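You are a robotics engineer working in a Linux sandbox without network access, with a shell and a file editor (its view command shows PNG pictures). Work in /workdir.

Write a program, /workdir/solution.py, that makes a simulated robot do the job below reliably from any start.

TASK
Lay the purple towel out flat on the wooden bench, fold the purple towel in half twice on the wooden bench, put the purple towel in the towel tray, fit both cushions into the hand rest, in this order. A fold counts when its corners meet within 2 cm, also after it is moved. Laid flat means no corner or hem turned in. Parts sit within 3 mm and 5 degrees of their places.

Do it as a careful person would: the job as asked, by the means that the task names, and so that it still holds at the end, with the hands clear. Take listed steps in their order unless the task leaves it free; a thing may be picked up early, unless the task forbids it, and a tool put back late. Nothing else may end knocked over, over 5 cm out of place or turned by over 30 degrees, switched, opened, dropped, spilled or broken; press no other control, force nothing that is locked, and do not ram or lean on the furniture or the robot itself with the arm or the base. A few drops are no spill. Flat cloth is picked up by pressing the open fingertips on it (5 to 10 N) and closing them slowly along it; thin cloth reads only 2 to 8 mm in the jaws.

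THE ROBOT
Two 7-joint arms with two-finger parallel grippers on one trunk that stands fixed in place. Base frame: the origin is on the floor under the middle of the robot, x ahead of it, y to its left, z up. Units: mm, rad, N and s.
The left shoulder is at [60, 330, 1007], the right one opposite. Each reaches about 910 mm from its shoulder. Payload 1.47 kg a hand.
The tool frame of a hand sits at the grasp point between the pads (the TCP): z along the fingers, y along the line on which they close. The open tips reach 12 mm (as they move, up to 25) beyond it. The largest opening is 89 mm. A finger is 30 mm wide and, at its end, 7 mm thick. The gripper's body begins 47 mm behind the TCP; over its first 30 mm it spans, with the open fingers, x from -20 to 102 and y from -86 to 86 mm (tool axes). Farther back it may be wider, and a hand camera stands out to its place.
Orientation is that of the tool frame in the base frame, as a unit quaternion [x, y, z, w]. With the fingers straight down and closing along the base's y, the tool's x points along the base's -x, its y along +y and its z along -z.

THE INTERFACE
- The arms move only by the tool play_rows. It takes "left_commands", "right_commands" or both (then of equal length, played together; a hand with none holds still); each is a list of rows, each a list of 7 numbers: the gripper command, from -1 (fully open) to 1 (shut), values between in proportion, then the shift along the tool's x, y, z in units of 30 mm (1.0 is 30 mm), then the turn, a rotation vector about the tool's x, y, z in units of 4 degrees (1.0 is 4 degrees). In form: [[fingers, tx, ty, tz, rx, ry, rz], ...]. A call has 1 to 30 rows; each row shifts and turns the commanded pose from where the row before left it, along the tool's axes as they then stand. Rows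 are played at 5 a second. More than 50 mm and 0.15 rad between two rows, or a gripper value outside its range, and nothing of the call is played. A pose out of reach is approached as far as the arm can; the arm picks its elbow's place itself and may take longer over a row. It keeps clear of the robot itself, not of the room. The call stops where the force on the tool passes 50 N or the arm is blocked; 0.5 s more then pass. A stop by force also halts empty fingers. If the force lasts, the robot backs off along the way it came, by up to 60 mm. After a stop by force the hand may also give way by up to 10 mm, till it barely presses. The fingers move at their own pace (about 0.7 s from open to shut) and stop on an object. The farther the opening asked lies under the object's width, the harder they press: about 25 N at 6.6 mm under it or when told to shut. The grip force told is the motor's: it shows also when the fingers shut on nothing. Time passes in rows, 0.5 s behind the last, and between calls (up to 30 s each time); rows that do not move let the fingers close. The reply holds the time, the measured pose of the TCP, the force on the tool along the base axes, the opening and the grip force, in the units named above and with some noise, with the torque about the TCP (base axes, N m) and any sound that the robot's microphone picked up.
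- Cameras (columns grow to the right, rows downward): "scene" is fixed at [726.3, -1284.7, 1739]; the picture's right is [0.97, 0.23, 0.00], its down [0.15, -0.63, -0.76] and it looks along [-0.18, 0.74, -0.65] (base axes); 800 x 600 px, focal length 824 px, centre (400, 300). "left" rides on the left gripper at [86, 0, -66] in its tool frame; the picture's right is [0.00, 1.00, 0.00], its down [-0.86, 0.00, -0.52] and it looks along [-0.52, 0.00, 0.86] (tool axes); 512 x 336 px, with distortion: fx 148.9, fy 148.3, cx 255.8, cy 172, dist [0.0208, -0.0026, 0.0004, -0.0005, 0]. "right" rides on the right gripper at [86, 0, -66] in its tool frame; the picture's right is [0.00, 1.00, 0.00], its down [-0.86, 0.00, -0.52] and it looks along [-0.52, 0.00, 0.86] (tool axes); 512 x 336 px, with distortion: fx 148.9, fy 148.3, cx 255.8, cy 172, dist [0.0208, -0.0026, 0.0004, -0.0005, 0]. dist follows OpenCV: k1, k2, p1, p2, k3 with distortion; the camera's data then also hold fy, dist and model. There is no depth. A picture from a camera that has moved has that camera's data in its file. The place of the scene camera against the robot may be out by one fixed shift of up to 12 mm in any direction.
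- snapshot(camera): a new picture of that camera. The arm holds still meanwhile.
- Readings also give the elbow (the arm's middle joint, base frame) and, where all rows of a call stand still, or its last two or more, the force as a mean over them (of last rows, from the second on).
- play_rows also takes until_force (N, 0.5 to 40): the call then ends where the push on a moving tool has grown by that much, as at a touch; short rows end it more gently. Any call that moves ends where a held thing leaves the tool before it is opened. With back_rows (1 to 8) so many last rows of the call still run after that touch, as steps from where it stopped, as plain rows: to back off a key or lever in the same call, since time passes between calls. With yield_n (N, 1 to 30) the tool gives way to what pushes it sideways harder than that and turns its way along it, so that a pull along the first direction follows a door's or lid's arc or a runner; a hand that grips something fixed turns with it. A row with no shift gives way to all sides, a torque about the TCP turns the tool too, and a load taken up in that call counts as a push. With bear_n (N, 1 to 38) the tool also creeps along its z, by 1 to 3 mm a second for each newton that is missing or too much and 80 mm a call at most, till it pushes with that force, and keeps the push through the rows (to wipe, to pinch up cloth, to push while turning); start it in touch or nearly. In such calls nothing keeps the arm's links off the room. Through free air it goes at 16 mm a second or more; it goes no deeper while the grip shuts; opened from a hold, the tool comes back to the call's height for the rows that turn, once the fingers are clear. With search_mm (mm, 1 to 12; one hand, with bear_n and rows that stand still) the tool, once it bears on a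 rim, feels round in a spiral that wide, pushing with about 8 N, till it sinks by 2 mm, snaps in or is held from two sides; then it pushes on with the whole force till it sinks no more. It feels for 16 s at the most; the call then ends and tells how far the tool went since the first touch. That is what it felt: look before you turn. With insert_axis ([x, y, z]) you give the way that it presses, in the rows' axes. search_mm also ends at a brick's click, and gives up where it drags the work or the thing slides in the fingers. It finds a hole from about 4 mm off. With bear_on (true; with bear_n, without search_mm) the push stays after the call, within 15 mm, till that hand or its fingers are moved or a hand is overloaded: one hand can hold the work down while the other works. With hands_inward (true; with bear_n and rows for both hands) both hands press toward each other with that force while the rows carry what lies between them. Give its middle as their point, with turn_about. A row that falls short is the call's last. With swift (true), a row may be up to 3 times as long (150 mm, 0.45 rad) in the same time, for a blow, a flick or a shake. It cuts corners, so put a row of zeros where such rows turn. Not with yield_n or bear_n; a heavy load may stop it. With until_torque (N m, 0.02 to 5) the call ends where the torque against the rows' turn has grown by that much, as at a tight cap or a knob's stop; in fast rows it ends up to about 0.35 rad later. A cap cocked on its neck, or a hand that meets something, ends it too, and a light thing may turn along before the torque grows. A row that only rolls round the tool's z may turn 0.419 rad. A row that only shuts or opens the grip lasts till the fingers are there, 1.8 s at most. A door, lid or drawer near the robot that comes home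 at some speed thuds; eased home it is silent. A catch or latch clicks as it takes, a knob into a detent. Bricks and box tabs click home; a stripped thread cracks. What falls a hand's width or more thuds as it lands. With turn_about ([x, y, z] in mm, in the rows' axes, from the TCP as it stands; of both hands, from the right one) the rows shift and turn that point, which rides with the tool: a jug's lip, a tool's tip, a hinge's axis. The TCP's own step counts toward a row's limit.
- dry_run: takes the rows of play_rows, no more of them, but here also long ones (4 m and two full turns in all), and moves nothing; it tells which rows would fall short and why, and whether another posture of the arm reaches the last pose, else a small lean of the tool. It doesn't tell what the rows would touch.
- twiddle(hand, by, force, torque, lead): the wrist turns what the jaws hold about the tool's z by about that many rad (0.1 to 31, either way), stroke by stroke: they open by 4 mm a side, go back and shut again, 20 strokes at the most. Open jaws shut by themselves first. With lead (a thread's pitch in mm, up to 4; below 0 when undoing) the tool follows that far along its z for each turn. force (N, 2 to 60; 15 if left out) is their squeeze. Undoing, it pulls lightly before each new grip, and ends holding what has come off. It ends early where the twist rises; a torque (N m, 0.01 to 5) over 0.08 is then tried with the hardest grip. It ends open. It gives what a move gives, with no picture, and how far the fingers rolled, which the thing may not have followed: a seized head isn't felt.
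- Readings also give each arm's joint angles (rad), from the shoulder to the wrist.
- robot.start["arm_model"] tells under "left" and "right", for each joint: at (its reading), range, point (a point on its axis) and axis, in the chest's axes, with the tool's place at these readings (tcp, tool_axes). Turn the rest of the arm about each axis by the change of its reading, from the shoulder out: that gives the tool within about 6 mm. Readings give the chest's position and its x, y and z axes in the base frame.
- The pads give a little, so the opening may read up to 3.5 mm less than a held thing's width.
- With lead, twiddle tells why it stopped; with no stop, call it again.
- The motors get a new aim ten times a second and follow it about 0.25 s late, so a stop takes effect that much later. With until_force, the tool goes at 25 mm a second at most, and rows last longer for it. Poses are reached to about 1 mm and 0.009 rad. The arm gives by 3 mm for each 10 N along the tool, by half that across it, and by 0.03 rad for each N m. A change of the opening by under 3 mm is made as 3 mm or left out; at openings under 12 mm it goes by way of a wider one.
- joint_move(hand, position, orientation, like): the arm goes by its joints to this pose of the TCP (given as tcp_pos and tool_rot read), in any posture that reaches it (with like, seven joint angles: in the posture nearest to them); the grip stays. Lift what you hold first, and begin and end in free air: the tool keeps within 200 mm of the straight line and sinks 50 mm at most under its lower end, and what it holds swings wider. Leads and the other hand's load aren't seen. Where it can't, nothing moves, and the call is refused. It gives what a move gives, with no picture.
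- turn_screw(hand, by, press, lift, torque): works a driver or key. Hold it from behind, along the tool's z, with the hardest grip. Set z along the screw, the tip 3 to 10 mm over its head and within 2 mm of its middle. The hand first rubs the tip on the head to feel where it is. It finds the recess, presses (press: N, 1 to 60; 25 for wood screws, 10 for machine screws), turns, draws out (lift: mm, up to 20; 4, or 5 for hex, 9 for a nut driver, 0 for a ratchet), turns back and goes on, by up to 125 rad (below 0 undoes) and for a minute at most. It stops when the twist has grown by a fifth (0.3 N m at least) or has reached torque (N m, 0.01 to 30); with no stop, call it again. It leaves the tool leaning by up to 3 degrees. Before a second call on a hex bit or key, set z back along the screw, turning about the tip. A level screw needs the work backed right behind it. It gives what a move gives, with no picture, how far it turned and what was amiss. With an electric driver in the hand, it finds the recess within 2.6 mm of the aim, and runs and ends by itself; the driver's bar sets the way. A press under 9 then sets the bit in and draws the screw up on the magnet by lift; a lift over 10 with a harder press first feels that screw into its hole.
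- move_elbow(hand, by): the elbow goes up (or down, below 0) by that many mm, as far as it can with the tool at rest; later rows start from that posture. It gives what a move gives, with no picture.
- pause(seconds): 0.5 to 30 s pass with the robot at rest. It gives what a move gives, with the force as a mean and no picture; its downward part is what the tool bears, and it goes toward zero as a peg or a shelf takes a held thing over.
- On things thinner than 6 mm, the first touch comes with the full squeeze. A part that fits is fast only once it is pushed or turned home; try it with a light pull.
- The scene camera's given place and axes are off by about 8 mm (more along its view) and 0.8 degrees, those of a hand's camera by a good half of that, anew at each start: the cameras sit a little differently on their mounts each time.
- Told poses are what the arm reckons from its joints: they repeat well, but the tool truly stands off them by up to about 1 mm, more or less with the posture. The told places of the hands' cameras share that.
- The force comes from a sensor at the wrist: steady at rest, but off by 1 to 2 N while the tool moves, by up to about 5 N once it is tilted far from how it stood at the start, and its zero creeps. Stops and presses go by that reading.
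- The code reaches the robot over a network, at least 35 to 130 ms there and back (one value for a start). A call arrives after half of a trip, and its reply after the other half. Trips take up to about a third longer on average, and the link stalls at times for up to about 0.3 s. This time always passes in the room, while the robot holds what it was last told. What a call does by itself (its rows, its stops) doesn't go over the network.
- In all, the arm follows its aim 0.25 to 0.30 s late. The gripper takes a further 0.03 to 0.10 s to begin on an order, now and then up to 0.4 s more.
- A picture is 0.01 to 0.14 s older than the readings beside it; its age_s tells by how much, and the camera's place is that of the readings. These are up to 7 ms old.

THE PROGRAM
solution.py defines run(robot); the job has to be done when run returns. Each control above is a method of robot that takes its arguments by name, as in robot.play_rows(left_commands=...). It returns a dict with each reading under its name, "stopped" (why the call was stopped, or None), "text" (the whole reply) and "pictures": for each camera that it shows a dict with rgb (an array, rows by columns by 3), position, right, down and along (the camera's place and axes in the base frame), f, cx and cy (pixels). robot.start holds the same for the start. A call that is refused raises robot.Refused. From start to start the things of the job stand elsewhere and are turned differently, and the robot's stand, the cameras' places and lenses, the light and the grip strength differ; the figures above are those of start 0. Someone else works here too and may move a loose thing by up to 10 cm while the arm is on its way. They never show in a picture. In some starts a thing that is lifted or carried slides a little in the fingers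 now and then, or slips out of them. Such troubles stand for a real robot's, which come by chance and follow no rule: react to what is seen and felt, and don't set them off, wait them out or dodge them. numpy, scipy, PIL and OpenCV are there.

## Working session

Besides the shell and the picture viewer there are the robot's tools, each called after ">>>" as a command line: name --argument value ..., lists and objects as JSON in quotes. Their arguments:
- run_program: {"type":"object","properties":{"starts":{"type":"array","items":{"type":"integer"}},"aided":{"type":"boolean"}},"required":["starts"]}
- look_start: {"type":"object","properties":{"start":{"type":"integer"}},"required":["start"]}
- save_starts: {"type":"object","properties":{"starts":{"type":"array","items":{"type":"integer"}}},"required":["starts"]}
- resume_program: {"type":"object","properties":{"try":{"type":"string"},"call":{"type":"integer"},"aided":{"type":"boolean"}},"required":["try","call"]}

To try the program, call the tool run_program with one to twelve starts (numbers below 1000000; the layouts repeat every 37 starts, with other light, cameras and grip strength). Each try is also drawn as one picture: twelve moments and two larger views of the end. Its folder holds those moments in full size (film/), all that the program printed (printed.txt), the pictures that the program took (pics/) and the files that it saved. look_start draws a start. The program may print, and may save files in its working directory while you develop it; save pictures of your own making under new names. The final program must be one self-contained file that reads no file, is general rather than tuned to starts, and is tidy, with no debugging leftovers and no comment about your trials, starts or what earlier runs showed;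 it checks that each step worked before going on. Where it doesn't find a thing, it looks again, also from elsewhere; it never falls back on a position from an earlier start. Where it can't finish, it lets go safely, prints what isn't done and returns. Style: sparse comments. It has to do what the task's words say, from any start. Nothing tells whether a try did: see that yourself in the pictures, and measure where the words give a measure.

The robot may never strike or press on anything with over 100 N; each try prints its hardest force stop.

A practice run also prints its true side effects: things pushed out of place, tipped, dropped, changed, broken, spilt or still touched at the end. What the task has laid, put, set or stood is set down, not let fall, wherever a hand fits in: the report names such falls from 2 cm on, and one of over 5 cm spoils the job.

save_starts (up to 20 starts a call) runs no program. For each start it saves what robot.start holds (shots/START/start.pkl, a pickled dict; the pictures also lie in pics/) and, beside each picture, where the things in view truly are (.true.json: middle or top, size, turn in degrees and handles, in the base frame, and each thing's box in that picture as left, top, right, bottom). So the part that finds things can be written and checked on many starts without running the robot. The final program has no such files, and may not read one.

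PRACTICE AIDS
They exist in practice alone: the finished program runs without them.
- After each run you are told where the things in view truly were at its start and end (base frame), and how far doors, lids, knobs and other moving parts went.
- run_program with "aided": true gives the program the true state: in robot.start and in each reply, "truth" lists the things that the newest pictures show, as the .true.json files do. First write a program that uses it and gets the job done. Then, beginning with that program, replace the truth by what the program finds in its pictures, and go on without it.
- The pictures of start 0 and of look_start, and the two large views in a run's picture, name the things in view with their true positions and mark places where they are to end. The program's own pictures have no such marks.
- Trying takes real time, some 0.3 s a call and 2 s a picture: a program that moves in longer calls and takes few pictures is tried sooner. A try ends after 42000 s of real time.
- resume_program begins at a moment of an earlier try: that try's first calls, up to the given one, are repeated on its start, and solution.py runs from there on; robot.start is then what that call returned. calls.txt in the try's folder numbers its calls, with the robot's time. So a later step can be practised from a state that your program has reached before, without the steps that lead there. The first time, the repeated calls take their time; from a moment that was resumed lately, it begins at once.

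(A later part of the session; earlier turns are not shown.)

```bash
cd /workdir; wc -l src/*; cat src/h_fold.py; cat src/z_run.py
```

```text
  166 src/a_vision.py
   78 src/b_plan.py
   81 src/c_things.py
  172 src/c_towel.py
  188 src/d_arms.py
  115 src/f_cell.py
  232 src/g_cloth.py
  180 src/h_fold.py
  176 src/i_cushions.py
   12 src/z_run.py
 1400 total


# For no, one and two folds: the outline's size, its leeway, how far it may stray from straight, and the least fill.
SHAPES = [((LONG - 4, SHORT - 1), (15, 11), 8.5, 0.965), ((LONG + 2, 136), (18, 17), 12, 0.9), ((203, 143), (16, 16), 13, 0.85)]


class Spoilt(Exception):
    pass


class Folder(Cloth):
    """Folds the towel twice and lays it in its tray."""

    def check(self, hand, turn, corner, outs, layers, limit):
        """Looks straight down on a stack of corners, which has to be even."""
        cell, ahead = self.cell, 14 * (ray(turn) @ outs.sum(0) < 0)
        cell.move({hand: pose(raised(corner + (ahead - LENS[0]) * ray(turn), cell.top + 85), turn)})
        stagger = stagger_in(cell.picture(hand), cell.top + 5 * layers, corner, outs)
        keep("k%03d_%d%s" % (DEV["calls"], layers, hand[0]), (DEV["pic"], DEV["truth"], cell.mount[hand], corner, outs))  # dev
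        note("check", hand, layers, stagger)  # dev
        if norm(stagger / limit) > P.get("strict", 1):
            raise Spoilt

    def fold(self, grips, layers, aim):
        """Carries each corner in an arc to its mate; grips gives corner, mate and the lifted hem's way for each hand.

        Over the mates the hands look again, and aim turns what they see into better goals.
        """
        cell, bites = self.cell, {}
        depth, inset, clear = ((36, 18, 10), (46, 30, 3))[layers - 1]
        for hand, (corner, mate, hem) in grips.items():
            bite = bites[hand] = Bite(corner + hem * inset, unit(mate - corner), depth, 2 * (layers - 1))
            bite.turn = wrist_turn(hand, bite.spot, bite.turn, near=bearing(-hem) if len(grips) == 2 else None)
        if not self.pinch(bites, layers):
            return False
        mates = {hand: mate for hand, (_, mate, _) in grips.items()}
        outs = {hand: np.array([bites[hand].still, -hem]) for hand, (_, _, hem) in grips.items()}
        goals = {hand: mates[hand] - (44, inset - P.get("skew", 0) * (layers - 1)) @ outs[hand] for hand in grips}

        def room(lean):
            return min(slack(hand, cell.over(goals[hand] + 44 * bite.still, 25, 0, -bite.still * lean)) for hand, bite in bites.items())

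        def arc(angles):
            return {hand: [cell.over(bite.spot + (goals[hand] - bite.spot) * (1 - np.cos(a)) / 2,
                                     0.4 * norm(goals[hand] - bite.spot) * np.sin(a) + 3 * layers + (3.5 * layers + 3 + clear) * a / np.pi,
                                     bite.turn, bite.still * lean * min(np.cos(a), 0)) for a in np.radians(angles)] for hand, bite in bites.items()}

        lean = next((lean for lean in range(22, 0, -2) if room(lean) > 2), 0)
        note("lean", lean)  # dev
        for angles in (np.linspace(22.5, 180, 8), [160, 180], [160, 180]):
            cell.move(arc(angles), 30)
            note("down")  # dev
            if not self.holds(grips):
                break
            views = {}
            for hand in grips:
                views[hand] = cell.picture(hand)
                keep("d%03d_%d%s" % (DEV["calls"], layers, hand[0]), (DEV["pic"], DEV["truth"], cell.mount[hand], mates[hand], outs[hand], goals[hand]))  # dev
                mates[hand] = corner_in(views[hand], cell.top + 6 * layers - 1, mates[hand], outs[hand])
            before, goals = goals, aim(views, mates, outs, goals)
            note("mate", mates, [goals[hand] - before[hand] for hand in grips])  # dev
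            if all(norm(goals[hand] - before[hand]) < 7 for hand in grips):
                break
        cell.move(arc([180]), 5)
        note("drawn")  # dev
        openings = np.arange(8 + 5 * layers, depth + 10 + 10 * layers, 7.0)
        cell.trace({hand: self.scoop(goals[hand] - 2 * layers * bite.still, -bite.still, bite.turn, openings, cell.top + 6 * layers + clear, lean)
                    for hand, bite in bites.items()}, openings)
        note("opened")  # dev
        cell.move({hand: pose(cell.at(hand)[:3] + raised(8 * bite.still, 75), bite.turn) for hand, bite in bites.items()}, 20)
        note("released")  # dev
        for hand, bite in bites.items():
            self.check(hand, bite.turn, mates[hand], outs[hand][::-1] if layers == 1 else outs[hand], 2 * layers, ((18, 14), (20, 18))[layers - 1])
        return True

    def fold_forward(self, towel, corners):
        near_left, near_right, far_right, far_left = corners

        def aim(views, mates, outs, goals):
            # The next fold pushes the upper layer out at its end, so that layer is laid a little to the right.
            middle = sum(mates.values()) / 2
            way = bearing(mates["left"] - mates["right"]) - 90
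            return {hand: middle + turned(np.array([35 + side * P.get("k", 4), side * (LONG / 2 - 17) - P.get("s", 5)]), way) for hand, side in SIDE.items()}

        hem = unit(far_right - far_left)
        self.middle = (corners.mean(0) + corners[:2].mean(0)) / 2
        return self.fold({"left": (far_left, near_left, hem), "right": (far_right, near_right, -hem)}, 1, aim)

    def fold_across(self, towel, corners):
        near_left, near_right, far_right, far_left = corners
        stripe = FIRST_STRIPE[towel.white(near_left, far_left) > towel.white(near_right, far_right)]

        def aim(views, mates, outs, goals):
            # How much cloth the pinch has taken up varies; the first stripe behind it tells.
            goal, (ahead, aside) = goals["left"], outs["left"]
            plan = Plan(views["left"], goal - 100, goal + 100, self.cell.top + 23, 0.5)
            gap = stripe_in(plan, goal + 8 * aside, -ahead, stripe - 54, stripe - 8)
            note("stripe", stripe, gap)  # dev
            return {"left": goal + ahead * ((mates["left"] - goal) @ ahead - (stripe + P.get("over2", 2) - gap if gap else 33))}

        self.middle = (corners.mean(0) + corners[1:3].mean(0)) / 2
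        return self.fold({"left": (near_left, near_right, unit(far_left - near_left))}, 2, aim)

    def scoop(self, pivot, inward, turn, openings, floor, leans):
        """Poses in which the inner finger stays over the pivot while the outer one slides along the floor."""
        stations = []
        for opening, lean in np.broadcast(openings, np.radians(leans)):
            tips = raised(pivot - inward * opening / 2 * np.cos(lean), floor + (7 + opening / 2) * np.sin(lean))
            at = pose(tips, turn, inward * np.degrees(lean))
            stations.append(shifted(at, -frame(at)[:, 2] * tip_length(opening)))
        return np.array(stations)

    def carry(self, towel, corners):
        """Scoops the folded towel up by its far side and lays it in the tray hems first, so that nothing rubs its layers apart."""
        cell, tray, middle, depth = self.cell, self.tray, corners.mean(0), P.get("depth", 54)
        end = corners[2:].mean(0)
        inward, back = unit(middle - end), ray(wrap(tray.turn, 180) + 90)
        pivot, swing = end + inward * depth + unit(corners[2] - corners[3]) * P.get("aside", 0), wrap(bearing(back) - bearing(inward))
        turn = bearing(inward) + 90
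        turn += wrist_turns({"right": [(pivot, turn), (tray.middle, turn + swing)]})["right"]
        openings = np.linspace(min(depth + 16, OPEN), 22, 12)
        firm, light = np.degrees(np.arcsin(np.minimum([[13], [16]] / (openings + 7), 0.57)))
        stations = self.scoop(pivot, inward, turn, openings, cell.top - 1, firm)
        cell.jaws["right"], self.middle = openings[0], middle
        if cell.travel({"right": shifted(stations[0], [0, 0, 45])}) and cell.move({"right": stations[0]}, 9):
            note("down")  # dev
            cell.trace({"right": np.repeat(stations, 2, 0)}, np.repeat(openings, 2))
            cell.grip(["right"], 0)
        note("shut")  # dev
        if not 10.5 < cell.width("right") < 35:
            self.let_go({"right": inward})
            return False
        goal, length = tray.middle + turned(pivot - middle, swing) - P.get("ahead", 4) * back, 152 - depth
        cell.move({"right": [cell.over(pivot + inward * behind, height, turn, 28 * inward) for behind, height in ((0, 60), (15, length + 30))]}, 20)
        note("turned")  # dev
        slopes = np.radians([90, 62, 34, 12])
        arc = [(length + 5, length + 30), *zip(length * (1 - np.cos(slopes)), 8 + length * np.sin(slopes))]
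        way = [cell.over(goal + back * behind, height, turn + swing, 28 * back) for behind, height in arc]
        cell.move({"right": way[0]}, 25)
        note("gate")  # dev
        cell.move({"right": way[1:]}, 12)
        note("over")  # dev
        stations = self.scoop(goal, back, turn + swing, openings, cell.top + 6, light)[:1:-1]
        cell.move({"right": stations[0]}, 10)
        self.middle = tray.middle
        note("in")  # dev
        cell.trace({"right": stations}, openings[:1:-1])
        note("opened")  # dev
        cell.shift(["right"], [0, 0, 70], 20)
        note("released")  # dev
        self.tray = tray = cell.locate(tray_in, "towel tray", 300, tray.middle)[0]
        keep_pic("tray")  # dev
        towel = self.look(4)
        note("inside", np.abs(tray.own(towel.line)).max(0) - TRAY[:2] / 2, tray.own(towel.middle))  # dev
        if (np.abs(tray.own(towel.line)) > TRAY[:2] / 2 - 4).any():
            raise Spoilt
        self.check("right", 125, towel.quad()[0][0] + 15 * across(back), np.array([across(back), back]), 4, 19)
        return True

    def stow(self):
        """Looks, then takes the next step that the towel's shape allows; a spoilt fold is opened again."""
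        steps, done = (self.fold_forward, self.fold_across, self.carry), 0
        for _ in range(P.get("ops", 70)):
            if done == 2:
                self.tray = self.cell.locate(tray_in, "towel tray", 330, self.tray and self.tray.middle)[0]
            towel = self.look(2 ** done)
            corners = towel.shaped(*SHAPES[done])
            try:
                if corners is not None:
                    done += steps[done](towel, corners)
                elif done:
                    raise Spoilt
                else:
                    self.open_up(towel)
            except Spoilt:
                note("spoilt", done)  # dev
                done, self.held_at, self.spreads = 0, [], [LONG] * 6
            if done == len(steps):
                return self.tray
        raise Unfinished("the towel would not lie evenly")


def run(robot):
    cell, undone = Cell(robot), ["the towel is not folded twice and in its tray", "the cushions are not both in the hand rest"]
    try:
        cell.survey()
        tray = Folder(cell).stow()
        undone.pop(0)
        Fitter(cell, tray).fit()
    except (Unfinished, robot.Refused) as reason:
        print(f"Stopped ({reason}): {', and '.join(undone)}.")
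    cell.withdraw()
```

```bash
cd /workdir; cat src/g_cloth.py
```

```text
class Bite:
    """A pinch at the cloth's edge: the inner finger stands depth inside it, the outer one just off it."""

    def __init__(self, edge, inward, depth, lean=0.0):
        self.still, self.lean = inward, inward * lean
        self.opening = depth + 11
        self.start = edge + inward * (depth - self.opening / 2)
        self.spot = edge + inward * (depth - 2)
        self.turn = bearing(inward) + 90

    def astride(self, tip, depth):
        """Sets the fingers down on both sides of a tip instead."""
        self.start = self.spot = tip.point - depth * tip.out
        self.still, self.turn = np.zeros(2), self.turn - 90


class Cloth:
    """Finds the towel and lays it out flat."""

    def __init__(self, cell):
        self.cell = cell
        self.middle = np.array([460.0, 200.0])
        self.tray = None
        self.held_at = []
        self.missed = []
        self.heaped = True
        self.spreads = []

    def look(self, layers=1):
        cell, height = self.cell, 380 if layers == 1 else 300
        for _ in range(5):
            aim = np.clip(self.middle, (420, -550), (600, 200))
            towel = towel_in(cell.look(HANDS[int(aim[1] < -130)], aim, height), cell.top + 5 * layers, self.tray)
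            if towel is None:
                self.middle, height = np.array([500.0, -400 if aim[1] > -130 else 100]), 400
                continue
            self.middle = (towel.line.min(0) + towel.line.max(0)) / 2
            if (np.abs(np.clip(self.middle, (420, -550), (600, 200)) - aim) < (60, 170)).all():
                note_towel(towel)  # dev
                return towel
        raise Unfinished("the towel is not in sight")

    def pinch(self, bites, layers=1):
        """Presses the open fingertips on the cloth and sweeps its edge up; lets go again unless every hand holds some."""
        cell, sides = self.cell, {hand: bite.still for hand, bite in bites.items()}
        for hand, bite in bites.items():
            cell.jaws[hand] = opening = bite.opening
        if cell.travel({hand: cell.over(b.start, 8 + 4 * layers + 0.4 * norm(b.lean), b.turn, b.lean) for hand, b in bites.items()}):
            cell.grip(bites, *[opening] * 5, bear_n=5 + 2 * layers)
            note("press")  # dev
            close_up(bites, "press", layers)  # dev
            cell.sweep(sides, opening, 0, bear_n=5 + 2 * layers)
            note("shut")  # dev
            close_up(bites, "shut", layers)  # dev
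        missed = [bite.spot for hand, bite in bites.items() if not 5 * layers - 3 < cell.width(hand) < 25]
        self.missed = self.missed[-3:] + missed if missed else []
        if missed:
            self.let_go(sides)
        return not missed

    def holds(self, hands):
        return all(self.cell.width(hand) > 1.2 for hand in hands)

    def let_go(self, sides):
        """Opens away from the side on which the cloth lies."""
        self.cell.sweep(sides, min(map(self.cell.width, sides)), 50)
        note("opened")  # dev
        self.cell.shift(sides, [0, 0, 75], 26)
        note("released")  # dev

    def misses(self, tip):
        return sum(norm(tip.point - 25 * tip.out - spot) < 25 for spot in self.missed)

    def strain(self, hand, tip):
        """How much the arm falls short of a tip with its fingers upright."""
        return max(12 - slack(hand, self.cell.over(tip.point - 13 * tip.out, 106, 0)), 0)

    def reaches(self, hand, tip):
        return self.strain(hand, tip) < 42

    def bite(self, hand, tip):
        """A narrow tip is taken astride, and so is one that the hand has to lean toward; a miss changes the way."""
        bite = Bite(tip.point, -tip.out, 45)
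        bite.lean = self.cell.stretched(hand, bite.start, 106, 0)[4:]
        narrow, far = tip.grade < 0.3 and tip.angle < 82, bite.lean @ tip.out > 4
        if tip.slant == 45 and (narrow or far) != (self.misses(tip) % 2 == 1):
            bite.astride(tip, 13 if narrow else 18)
        return bite

    def lane(self, hand):
        """The two ends of the stretch along which one hand trails the towel."""
        y = self.cell.place[1]
        return np.array([[460, 240], [470, y - 200]] if hand == "left" else [[460, y - 200], [480, 70]])

    def drag(self, towel, tip):
        """Pulls the heap out along the bench by one tip; anything else is hung out by it first."""
        cell, hand = self.cell, "left" if self.reaches("left", tip) and tip.point[1] > -235 else "right"
        bite, (origin, goal) = self.bite(hand, tip), self.lane(hand)
        direct = self.heaped and hand == "left" and min(towel.middle[1], bite.spot[1]) > goal[1] + 150
        pull = unit(goal - (towel.middle if direct else origin))
        swing = wrap(bearing(pull) - bearing(tip.out))
        bite.turn += wrist_turns({hand: [(bite.spot, bite.turn), (goal, bite.turn + swing)]})[hand]
        note("drag", hand, bite.spot, goal, round(bite.turn), round(swing), bite.still.any(), direct)  # dev
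        self.held_at, self.spreads = [], []
        if not self.pinch({hand: bite}):
            return
        if direct:
            way = [(bite.spot + 0.15 * (goal - bite.spot), 60, 0.3), (goal - 40 * pull, 60, 1), (goal, 10, 1)]
            cell.move({hand: [cell.stretched(hand, p, z, bite.turn + swing * part) for p, z, part in way]}, 35)
        else:
            above = [460, np.clip(towel.middle[1], -150, 240) if hand == "left" else min(towel.middle[1], -50)]
            askew = -np.sign(bite.turn + swing - heading(hand, origin)) * P.get("askew", 0)
            cell.move({hand: cell.stretched(hand, above, 400, bite.turn + (swing + askew) / 2)}, 35)
            self.trail(hand, bite.turn + swing, askew)
        note("dragged")  # dev
        self.heaped = False
        self.held_at = [cell.at(hand)[:2] + pull * 20] if self.holds([hand]) and tip.grade > 0.3 else []
        self.middle = goal - 170 * pull
        self.let_go({hand: -pull * norm(bite.still)})

    def trail(self, hand, turn, askew=0.0):
        """Lets the towel hang free from one hand, then lays it down across the bench; laid askew, it hides fewer corners."""
        origin, goal = self.lane(hand)
        way = [(1, 490, 1), (1, 455, 1), (0.35, 175, 1), (0.1, 70, 0.3), (0, 10, 0)]
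        if self.holds([hand]):
            self.cell.move({hand: [self.cell.stretched(hand, goal + back * (origin - goal), height, turn + askew * part)
                                   for back, height, part in way]}, 35)

    def spread(self, towel, tips, length):
        """Lifts a hem by two places, pulls it taut and lays the towel down away from the robot."""
        cell, tips, drop = self.cell, dict(zip(HANDS, tips)), LONG + SHORT - length
        # Held by a short hem, the towel is laid aslant, so that both hands can get at a long one next.
        angle, end = (0, cell.place + (110, 0)) if length == LONG else (20, np.array([755, 76 + cell.place[1] / 3]))
        flips = (towel.middle - tips["left"].point) @ across(tips["left"].point - tips["right"].point) < 0
        bites, swings, stations = {hand: self.bite(hand, tip) for hand, tip in tips.items()}, {}, {}
        span = min(norm(bites["left"].spot - bites["right"].spot) + 5, length - 65)
        for hand, side in SIDE.items():
            tip, bite = tips[hand], bites[hand]
            out = angle + side * (180 - tip.slant if flips else tip.slant)
            swings[hand] = wrap(out - bearing(tip.out)) + side * 2 * tip.slant * flips
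            way = cell.place + side * span / 2 * ray(angle + 90) - bite.spot
            stations[hand] = [(bite.spot + way * part, bite.turn + swings[hand] * part) for part in (0, 0.5, 1)]
        for hand, extra in wrist_turns(stations).items():
            bites[hand].turn += extra
        note("spread", [(b.spot, round(b.turn), round(swings[h]), b.still.any(), tips[h].slant) for h, b in bites.items()], length, flips)  # dev
        self.held_at, self.spreads = [], self.spreads + [length]
        if not self.pinch(bites):
            return

        def through(span, *stations, **options):
            cell.move({hand: [cell.stretched(hand, end + turned(np.array([-back, aside + side * span / 2]), angle), height,
                                             bites[hand].turn + swings[hand] * part, -ray(angle) * max(height - 35, 0) / 11)
                              for back, aside, height, part in stations] for hand, side in SIDE.items()}, **options)
            return self.holds(HANDS)

        # A hem held by one corner only is drawn toward that corner, so that its loose end trails out.
        toward = np.sign(tips["left"].slant - tips["right"].slant)
        last = np.clip(end[1] + toward * (LONG - 50 - span) / 2, -span / 2 - 10, span / 2 + 10) - end[1] if toward else 0
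        first = last - 90 * toward
        held = through(span, (drop + 40, first, drop + 10, 0.8), step=40)
        note("lifted")  # dev
        held = held and through(span + 40 if toward else length - 35, (drop + 40, first, drop + 10, 0.8), step=5, until_force=3)
        note("taut")  # dev
        span = norm(cell.at("left")[:2] - cell.at("right")[:2]) - 6
        if held:
            through(span, (drop + 30, first, drop - 30, 0.9), (75, last - 30 * toward, 35, 1), (0, last, 11, 1), step=25)
        note("laid")  # dev
        self.middle = cell.place
        holding = [hand for hand in HANDS if self.holds([hand])]
        if len(holding) == 1 and cell.at(holding[0])[2] > cell.top + 90:
            hand, other = holding[0], HANDS[holding[0] == "left"]
            cell.jaws[other] = OPEN
            cell.move({other: cell.parked(other)})
            self.trail(hand, cell.at(hand)[3])
            return self.let_go({hand: np.subtract(*self.lane(hand))})
        outward = {hand: ray(angle + side * tips[hand].slant) for hand, side in SIDE.items()}
        self.held_at = [cell.at(hand)[:2] + 25 * outward[hand] for hand in holding if tips[hand].slant == 45]
        self.let_go({hand: -outward[hand] * norm(bites[hand].still) for hand in HANDS})

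    def just_held(self, tip):
        return max([1 - norm(tip.point - p) / 150 for p in self.held_at if norm(tip.point - p) < 45], default=0)

    def trust(self, tip):
        return max(tip.grade, 0.4 * self.just_held(tip)) * 0.7 ** self.misses(tip)

    def edges(self, towel):
        """Pairs of places on one hem, with that hem's length and how much a spread by them promises."""
        for a in (tip for tip in towel.tips if tip.sure > 0.3):
            for b, length in product(towel.tips, (LONG, SHORT)):
                gap, seen = norm(a.point - b.point), a.runs[a.side(length)]
                at_fold = abs(seen - gap) < 25 and seen < length - 30 and b.grade < 0.4
                if 0.65 * length < gap < length + 15 and not at_fold:
                    worth = 1 if length == LONG else 0.1 if self.spreads[-1:] == [SHORT] else 0.6
                    likely = max(self.trust(b), 0.5 * (seen > length - 30 and b.angle < 140) * 0.7 ** self.misses(b))
                    if b.sure > 0.3 and (a.white == b.white) != (length == SHORT):
                        likely *= 0.3
                    facing = a.points_at(b, length, 28) * (1 - b.sure * (1 - b.points_at(a, length, 35)))
                    yield a, b, length, worth * self.trust(a) * likely * facing * min(gap / (length - 30), 1) ** 2
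            if 250 < a.runs[a.long] < LONG - 15:
                b = a.hem_end(towel.line, LONG if towel.area > 0.65 * LONG * SHORT else 225)
                gap = norm(a.point - b.point)
                yield a, b, LONG, self.trust(a) * 0.7 ** self.misses(b) * (gap > 215) * (0.04 + gap / 1700)

    def best_edge(self, towel):
        best, choice = 0.07, None
        for a, b, length, score in self.edges(towel):
            for tips in ((a, b), (b, a)):
                room = elbow_room(*(tip.point - 30 * tip.out for tip in tips))
                merit = score * (1 - max(map(self.strain, HANDS, tips)) / 100)
                if merit > best and room > 140 and all(map(self.reaches, HANDS, tips)):
                    best, choice = merit, (tips, length)
        return choice

    def best_tip(self, towel):
        def merit(tip):
            if self.heaped and towel.area < 0.33 * LONG * SHORT:
                return (0.3 * tip.grade + (tip.point - towel.middle) @ ray(-15) / 100) * 0.7 ** self.misses(tip)
            return self.trust(tip) * (1 - 0.5 * self.just_held(tip)) + norm(tip.point - towel.middle) / 1000 * 0.7 ** self.misses(tip)
        tips = [tip for tip in towel.tips if any(self.reaches(hand, tip) for hand in HANDS)]
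        if not tips:
            raise Unfinished("the towel is out of reach")
        return max(tips, key=merit)

    def open_up(self, towel):
        """One step toward flat; after several spreads in vain the towel is hung out by a corner."""
        edge = len(self.spreads) < 6 and self.best_edge(towel)
        if edge:
            self.spread(towel, *edge)
        else:
            self.drag(towel, self.best_tip(towel))
```

```bash
cd /workdir; cat src/c_towel.py src/f_cell.py
```

```text
class Tip:
    """A point of the towel's outline that sticks out; grade tells how much it looks like a flat corner."""

    def __init__(self, line, index):
        self.index = index
        self.point = line[index]
        arms = [line[(index + sign * np.arange(6, 40)) % len(line)] for sign in (-1, 1)]
        fits = [fit_line(arm) for arm in arms]
        self.hems = np.array([fit[1] for fit in fits])
        self.angle = np.degrees(np.arccos(np.clip(self.hems[0] @ self.hems[1], -1, 1)))
        self.out = across(unit(self.hems[0] - self.hems[1]))
        blunt = 20.0
        if 25 < self.angle < 150:
            apex = crossing(*fits[0][:2], *fits[1][:2])
            blunt = norm(line - apex).min()
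            if blunt < 6:
                self.point = apex
        self.runs = [straight_run(line, index, sign) for sign in (-1, 1)]
        flaw = ((self.angle - 90) / 13) ** 2 + (max(blunt - 2.5, 0) / 2.5) ** 2
        flaw += sum((max(fit[2] - 0.35, 0) / 0.6) ** 2 for fit in fits)
        self.grade = np.exp(-flaw / 2) * (0.4 + 0.6 * min(min(self.runs) / 90, 1))
        self.long, self.sure, self.slant, self.white = 0, 0.0, 45, False

    def read_stripes(self, spots, slopes, rim, band):
        """The long hem crosses the stripes, and how far off the first one lies tells a corner from the end of a fold."""
        near = slopes[norm(spots - self.point) < 135]
        votes = ((near @ self.hems.T) ** 2).sum(0)
        self.long = int(votes.argmax())
        self.sure = abs(votes[0] - votes[1]) / (votes.sum() + 4) * min(self.grade / 0.4, 1)
        sign = 2 * self.long - 1
        along, short = ((self.index + way * np.arange(140)) % len(rim) for way in (sign, -sign))
        first = 20 + np.argmax(np.r_[band[along[20:]], True])
        self.white = rim[short[10:70]].mean() > 0.85
        if self.white:
            self.grade *= max(np.exp(-((first - FIRST_STRIPE[1]) / 11) ** 2), 0.6 if first > 60 else 0.2)
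        elif band[short[20:min(self.runs[1 - self.long], 100)]].any():
            self.grade *= 0.15
        else:
            self.grade *= max(np.exp(-((first - FIRST_STRIPE[0]) / 8) ** 2), 0.45 if self.runs[self.long] < min(first, 95) else 0.15)

    def side(self, length):
        """Which of the two hems has this length."""
        return self.long if length == LONG else 1 - self.long

    def points_at(self, other, length, within):
        off = wrap(bearing(other.point - self.point) - bearing(self.hems[self.side(length)]))
        return np.exp(-(off / within) ** 2)

    def hem_end(self, line, most):
        """The farthest place at which the long hem lies single."""
        sign, run = 2 * self.long - 1, self.runs[self.long]
        kink = Tip(line, (self.index + sign * run) % len(line))
        bend = 180 - kink.angle if kink.hems.sum(0) @ kink.out < 0 else 0
        clear = run - 35 if bend < 50 else max(run - 35 - 45 / np.tan(np.radians(max(180 - 2 * bend, 5))), 2 * run - 425)
        end = Tip(line, (self.index + sign * int(min(clear, most))) % len(line))
        end.out, end.slant, end.grade = unit(end.out + 0.3 * self.hems[self.long]), 17, 0.4
        return end


def straight_run(line, index, sign):
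    """How far the outline goes on from a point without a kink."""
    ahead = line[(index + sign * np.arange(4, min(len(line), 470))) % len(line)]
    heading = np.unwrap(bearing(ahead[14:] - ahead[:-14]), period=360)
    kinks = np.flatnonzero((np.abs(heading[14:] - heading[:-14]) > 19) | (np.abs(heading[14:] - heading[0]) > 40))
    return 4 + (kinks[0] + 21 if len(kinks) else len(ahead))


class Towel:
    """The towel as one picture shows it from above."""

    def __init__(self, plan, mask, pale):
        self.plan, self.mask, self.pale = plan, mask, pale
        self.line = plan.outline(mask)
        self.middle = plan.xy[mask].mean(0)
        self.area = mask.sum() * plan.cell ** 2
        turn = wrap(bearing(np.roll(self.line, -13, 0) - self.line) - bearing(self.line - np.roll(self.line, 13, 0)))
        peaks = np.flatnonzero((turn == ndimage.maximum_filter1d(turn, 31, mode="wrap")) & (turn > 30))
        self.tips = [Tip(self.line, k) for k in peaks]
        slopes = np.stack(np.gradient(ndimage.gaussian_filter(pale.astype(float), 2)), -1)[mask]
        inward = across(unit(np.roll(self.line, -5, 0) - np.roll(self.line, 5, 0)))
        rim, band = (plan.at(pale, self.line + depth * inward) > 0.5 for depth in (6, 14))
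        for tip in self.tips:
            tip.read_stripes(plan.xy[mask], slopes, rim, band)

    def white(self, start, end):
        """How much of the hem between two corners is white."""
        inward = unit(self.middle - (start + end) / 2)
        return float(self.plan.at(self.pale, np.linspace(start, end, 40) + np.arange(3, 20)[:, None, None] * inward).mean())

    def quad(self):
        """Near left, near right, far right and far left corner, and how far the outline strays from that figure."""
        line = self.line
        ends = [np.argmax(line @ ray(way)) for way in (135, -135, -45, 45)]
        sides = [line[(a + np.arange((b - a) % len(line))) % len(line)] for a, b in zip(ends, np.roll(ends, -1))]
        if min(len(side) for side in sides) < 70:
            return line[ends], np.inf
        corners = np.array([crossing(*fit_line(sides[k - 1][-90:-8])[:2], *fit_line(sides[k][8:90])[:2]) for k in range(4)])
        bows = [np.abs((side - a) @ across(unit(b - a))).max() for side, a, b in zip(sides, corners, np.roll(corners, -1, 0))]
        return corners, max(0.6 * max(bows), max(norm(line - corner).min() for corner in corners))

    def shaped(self, size, within, flaw, fill):
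        """The corners, if the outline is a rectangle of that size (across and along the robot's view)."""
        corners, stray = self.quad()
        sides = norm(corners - np.roll(corners, -1, 0))
        note("sides", sides, round(stray, 1), round(self.area / np.prod(size), 2))  # dev
        fits = (np.abs(sides - np.tile(size, 2)) < np.tile(within, 2)).all()
        return corners if fits and stray < flaw and self.area > fill * np.prod(size) else None


def cloth_masks(plan, tray=None):
    """Where the plan shows the towel, and where its stripes; in the tray, which is as pale, only those between purple count."""
    core = opened(plan.purple, 2)
    level = np.median(plan.light[core]) if core.any() else 0
    pale = plan.seen & (plan.blue > 0.15) & (plan.red < -0.05) & (plan.blue < 0.42) & (plan.light > level - 0.15)
    dyed = plan.seen & (plan.blue > 0.25) & (plan.red < 0.09) & (plan.light > level - 1.1)
    if tray:
        pale &= (tray.gap(plan.xy) > 8) | closed(core, 9)
        dyed &= (tray.gap(plan.xy) > 8) | plan.purple
    mask = closed(opened((pale & grown(core, 26)) | (dyed & grown(core, 6)), 1), 2)
    return mask, opened(pale & mask & (plan.red < -0.1), 2)


def towel_in(view, z, tray=None):
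    rough = Plan(view, (150, -800), (1000, 750), z, 4.0)
    parts = blobs(closed(opened(rough.purple, 1), 5), 300)
    if not parts:
        return None
    spots = rough.xy[parts[0]]
    plan = Plan(view, spots.min(0) - 50, spots.max(0) + 50, z)
    mask, pale = cloth_masks(plan, tray)
    mask = ndimage.binary_fill_holes(blobs(mask, 1)[0])
    return Towel(plan, mask, pale & mask)


def corner_in(view, z, guess, outs):
    """The towel's corner near a guess, from the reach of its two hems; the guess if they are not plain to see."""
    plan = Plan(view, guess - 60, guess + 60, z, 0.5)
    offsets, reach = (plan.xy[cloth_masks(plan)[0]] - guess) @ np.transpose(outs), np.zeros(2)
    for k in (0, 1, 0, 1):
        band = offsets[(np.abs(offsets[:, 1 - k] - reach[1 - k] + 14) < 6) & (offsets[:, k] < 35), k]
        if len(band) < 400:
            return guess
        reach[k] = np.sort(band)[-96] + 0.5
    return guess + np.linalg.solve(outs, reach) if np.abs(reach).max() < 30 else guess


def stripe_in(plan, origin, along, near, far):
    """How far from the origin the last stripe crosses a lane between near and far, or None."""
    steps = np.arange(near, far, 0.5)
    lane = origin + steps[:, None, None] * along + np.arange(-8, 9)[:, None] * across(along)
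    pale = plan.at(cloth_masks(plan)[1], lane).mean(1)
    bands = blobs(pale[None] > 0.4, 5)
    return max((np.average(steps, weights=pale * band[0]) for band in bands if band.sum() < 34), default=None)


def stagger_in(view, z, corner, outs):
    """How far the top layer stops short of the outermost one, at a corner's short and long hem; its edge shows as a sharp shade."""
    plan, steps = Plan(view, corner - 90, corner + 90, z, 0.5), np.arange(-60, 40, 0.5)
    outer, top = np.array([[0.0, 0], [-15, -15]])
    for k in (0, 1, 0, 1):
        lane = corner + steps[:, None, None] * outs[k] + (top[1 - k] - (5, 16)[k] - np.arange(10))[:, None] * outs[1 - k]
        light, purple = (plan.at(layer, lane).mean(1) for layer in (plan.light, plan.purple))
        drop = light[:-8] - light[8:]
        edges = steps[4:-4][(drop > 0.1) & (drop == ndimage.maximum_filter1d(drop, 9))]
        last = max(steps[purple > 0.5], default=np.nan)
        if not abs(last) < 39:
            return np.full(2, np.inf)
        outer[k] = max([last, *edges[edges < last + (15, 3)[k]]])
        top[k] = min([outer[k], *edges[edges > outer[k] - 45]])
    return outer - top


OVERVIEWS = [(690, -430), (500, -480), (760, -250), (680, -640), (520, -220)]


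class Unfinished(Exception):
    pass


class Cell(Arms):
    """The arms with their cameras, over the bench."""

    def __init__(self, robot):
        super().__init__(robot)
        self.mount = {hand: calibrate(robot.start["pictures"][hand]) for hand in HANDS}
        self.top = 750.0
        self.place = np.array([565.0, 50.0])

    def picture(self, hand):
        return View(self.robot.snapshot(camera=hand)["pictures"][hand], self.mount[hand])

    def over(self, xy, height, turn, lean=(0, 0)):
        """Pose with the shut fingertips at this height over the bench."""
        at = pose(raised(xy, self.top + height), turn, lean)
        return shifted(at, -frame(at)[:, 2] * tip_length(0))

    def stretched(self, hand, xy, height, turn, lean=(0, 0)):
        """Like over, but leaning away from the shoulder as far as it takes to get there."""
        way = heading(hand, xy)
        turn = np.clip(turn, way - 160, way + 160)
        poses = [self.over(xy, height + 0.3 * more, turn, lean + ray(way) * more) for more in range(0, 50, 3)]
        return next((at for at in poses if slack(hand, at) > 12), poses[-1])

    def viewpoint(self, hand, xy, height):
        """Pose from which the camera takes in the bench round a spot, with the arm neither folded nor stretched."""
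        def tilted(tilt):
            at = pose(np.zeros(3), 0, (tilt, 0))
            ahead = height * np.tan(np.radians(max(12 - tilt, 0)))
            return shifted(at, raised(xy + (ahead, 0), self.top + height) - frame(at) @ LENS)

        def strain(at):
            return abs(at[4] - 12) + max(400 - norm(wrist(hand, at)[:2]), 0) + max(10 - slack(hand, at), 0)

        at = min(map(tilted, range(-12, 34, 3)), key=strain)
        while slack(hand, at) < 5:
            at = shifted(at, np.outer([-10, 0, 1.5], ray(heading(hand, at))).ravel())
        return at

    def parked(self, hand):
        return pose([450, 290, self.top + 420], 0, (0, 20)) if hand == "left" else pose([450, -500, self.top + 380], 0)

    def travel(self, goals, clear=130):
        """Goes to the goals by a way above all that stands on the bench; a hand with no goal parks."""
        goals = {hand: goals.get(hand, self.parked(hand)) for hand in HANDS}
        rise, across_to = {}, {}
        for hand, goal in goals.items():
            rise[hand], across_to[hand] = self.at(hand), goal.copy()
            for at in (rise[hand], across_to[hand]):
                at[2] = max(at[2], self.top + clear)
        if max(rise[hand][2] - self.at(hand)[2] for hand in HANDS) > 10:
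            self.move(rise)
        for hand in HANDS:
            self.raise_elbow(hand)
        if not self.move(across_to):
            return False
        for hand in HANDS:
            self.raise_elbow(hand)
        down = {hand: goal for hand, goal in goals.items() if goal[2] < across_to[hand][2]}
        return not down or self.move(down)

    def look(self, hand, xy, height):
        self.jaws = {hand: OPEN for hand in HANDS}
        self.travel({hand: self.viewpoint(hand, np.asarray(xy, float), height)})
        return self.picture(hand)

    def locate(self, finder, name, height, hint=None):
        """Looks for a thing, from elsewhere if need be, until it is seen lying right under the camera."""
        spots = list(OVERVIEWS)
        for _ in range(len(spots) + 6):
            if hint is None and not spots:
                break
            view = self.look("right", spots.pop(0), 360) if hint is None else self.look("right", hint, height)
            box = finder(view, self.top)
            if box is not None and hint is not None and norm(box.middle - hint) < 12:
                return box, view
            hint = None if box is None else box.middle
        raise Unfinished(f"the {name} is not in sight")

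    def survey(self):
        """Feels the bench's height at a bare spot, and chooses the place for the towel clear of the other things."""
        view = self.look("right", (560, -200), 370)
        plan = Plan(view, (330, -600), (800, 300), self.top + 15, 3.0)
        room = ndimage.distance_transform_edt(np.pad(closed(plan.wood, 2), 1))[1:-1, 1:-1] * plan.cell
        merit = 5 * np.minimum(room, 80) - norm(plan.xy - (510, -130))
        spot = plan.xy[np.unravel_index(merit.argmax(), merit.shape)]
        self.jaws["right"] = 0
        self.travel({"right": self.over(spot, 70, 0)})
        if self.move({"right": self.over(spot, -75, 0)}, 5, until_force=5):
            raise Unfinished("the bench was not felt")
        self.grip(["right"], *[0] * 5, bear_n=5)
        self.top = self.at("right")[2] - tip_length(0)
        note("survey", spot, round(self.top, 2))  # dev
        note("touch")  # dev
        things = opened(plan.grey | plan.pink | plan.gold, 2) & ~grown(opened(plan.purple, 1), 10) & (plan.xy[..., 1] < 0)
        edge = max([plan.xy[blob][:, 1].max() for blob in blobs(things, 100)], default=-200)
        self.place[1] = np.clip(edge + 270, 35, 110)
        note("place", self.place, edge)  # dev

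    def withdraw(self):
        """Sets down whatever is still held and parks both hands."""
        for hand in HANDS:
            if self.width(hand) > self.jaws[hand] + 1.2:
                self.move({hand: self.stretched(hand, self.at(hand)[:2], 5, self.at(hand)[3])}, 5, until_force=4)
                self.grip([hand], min(self.width(hand) + 25, OPEN))
        self.travel({})
```

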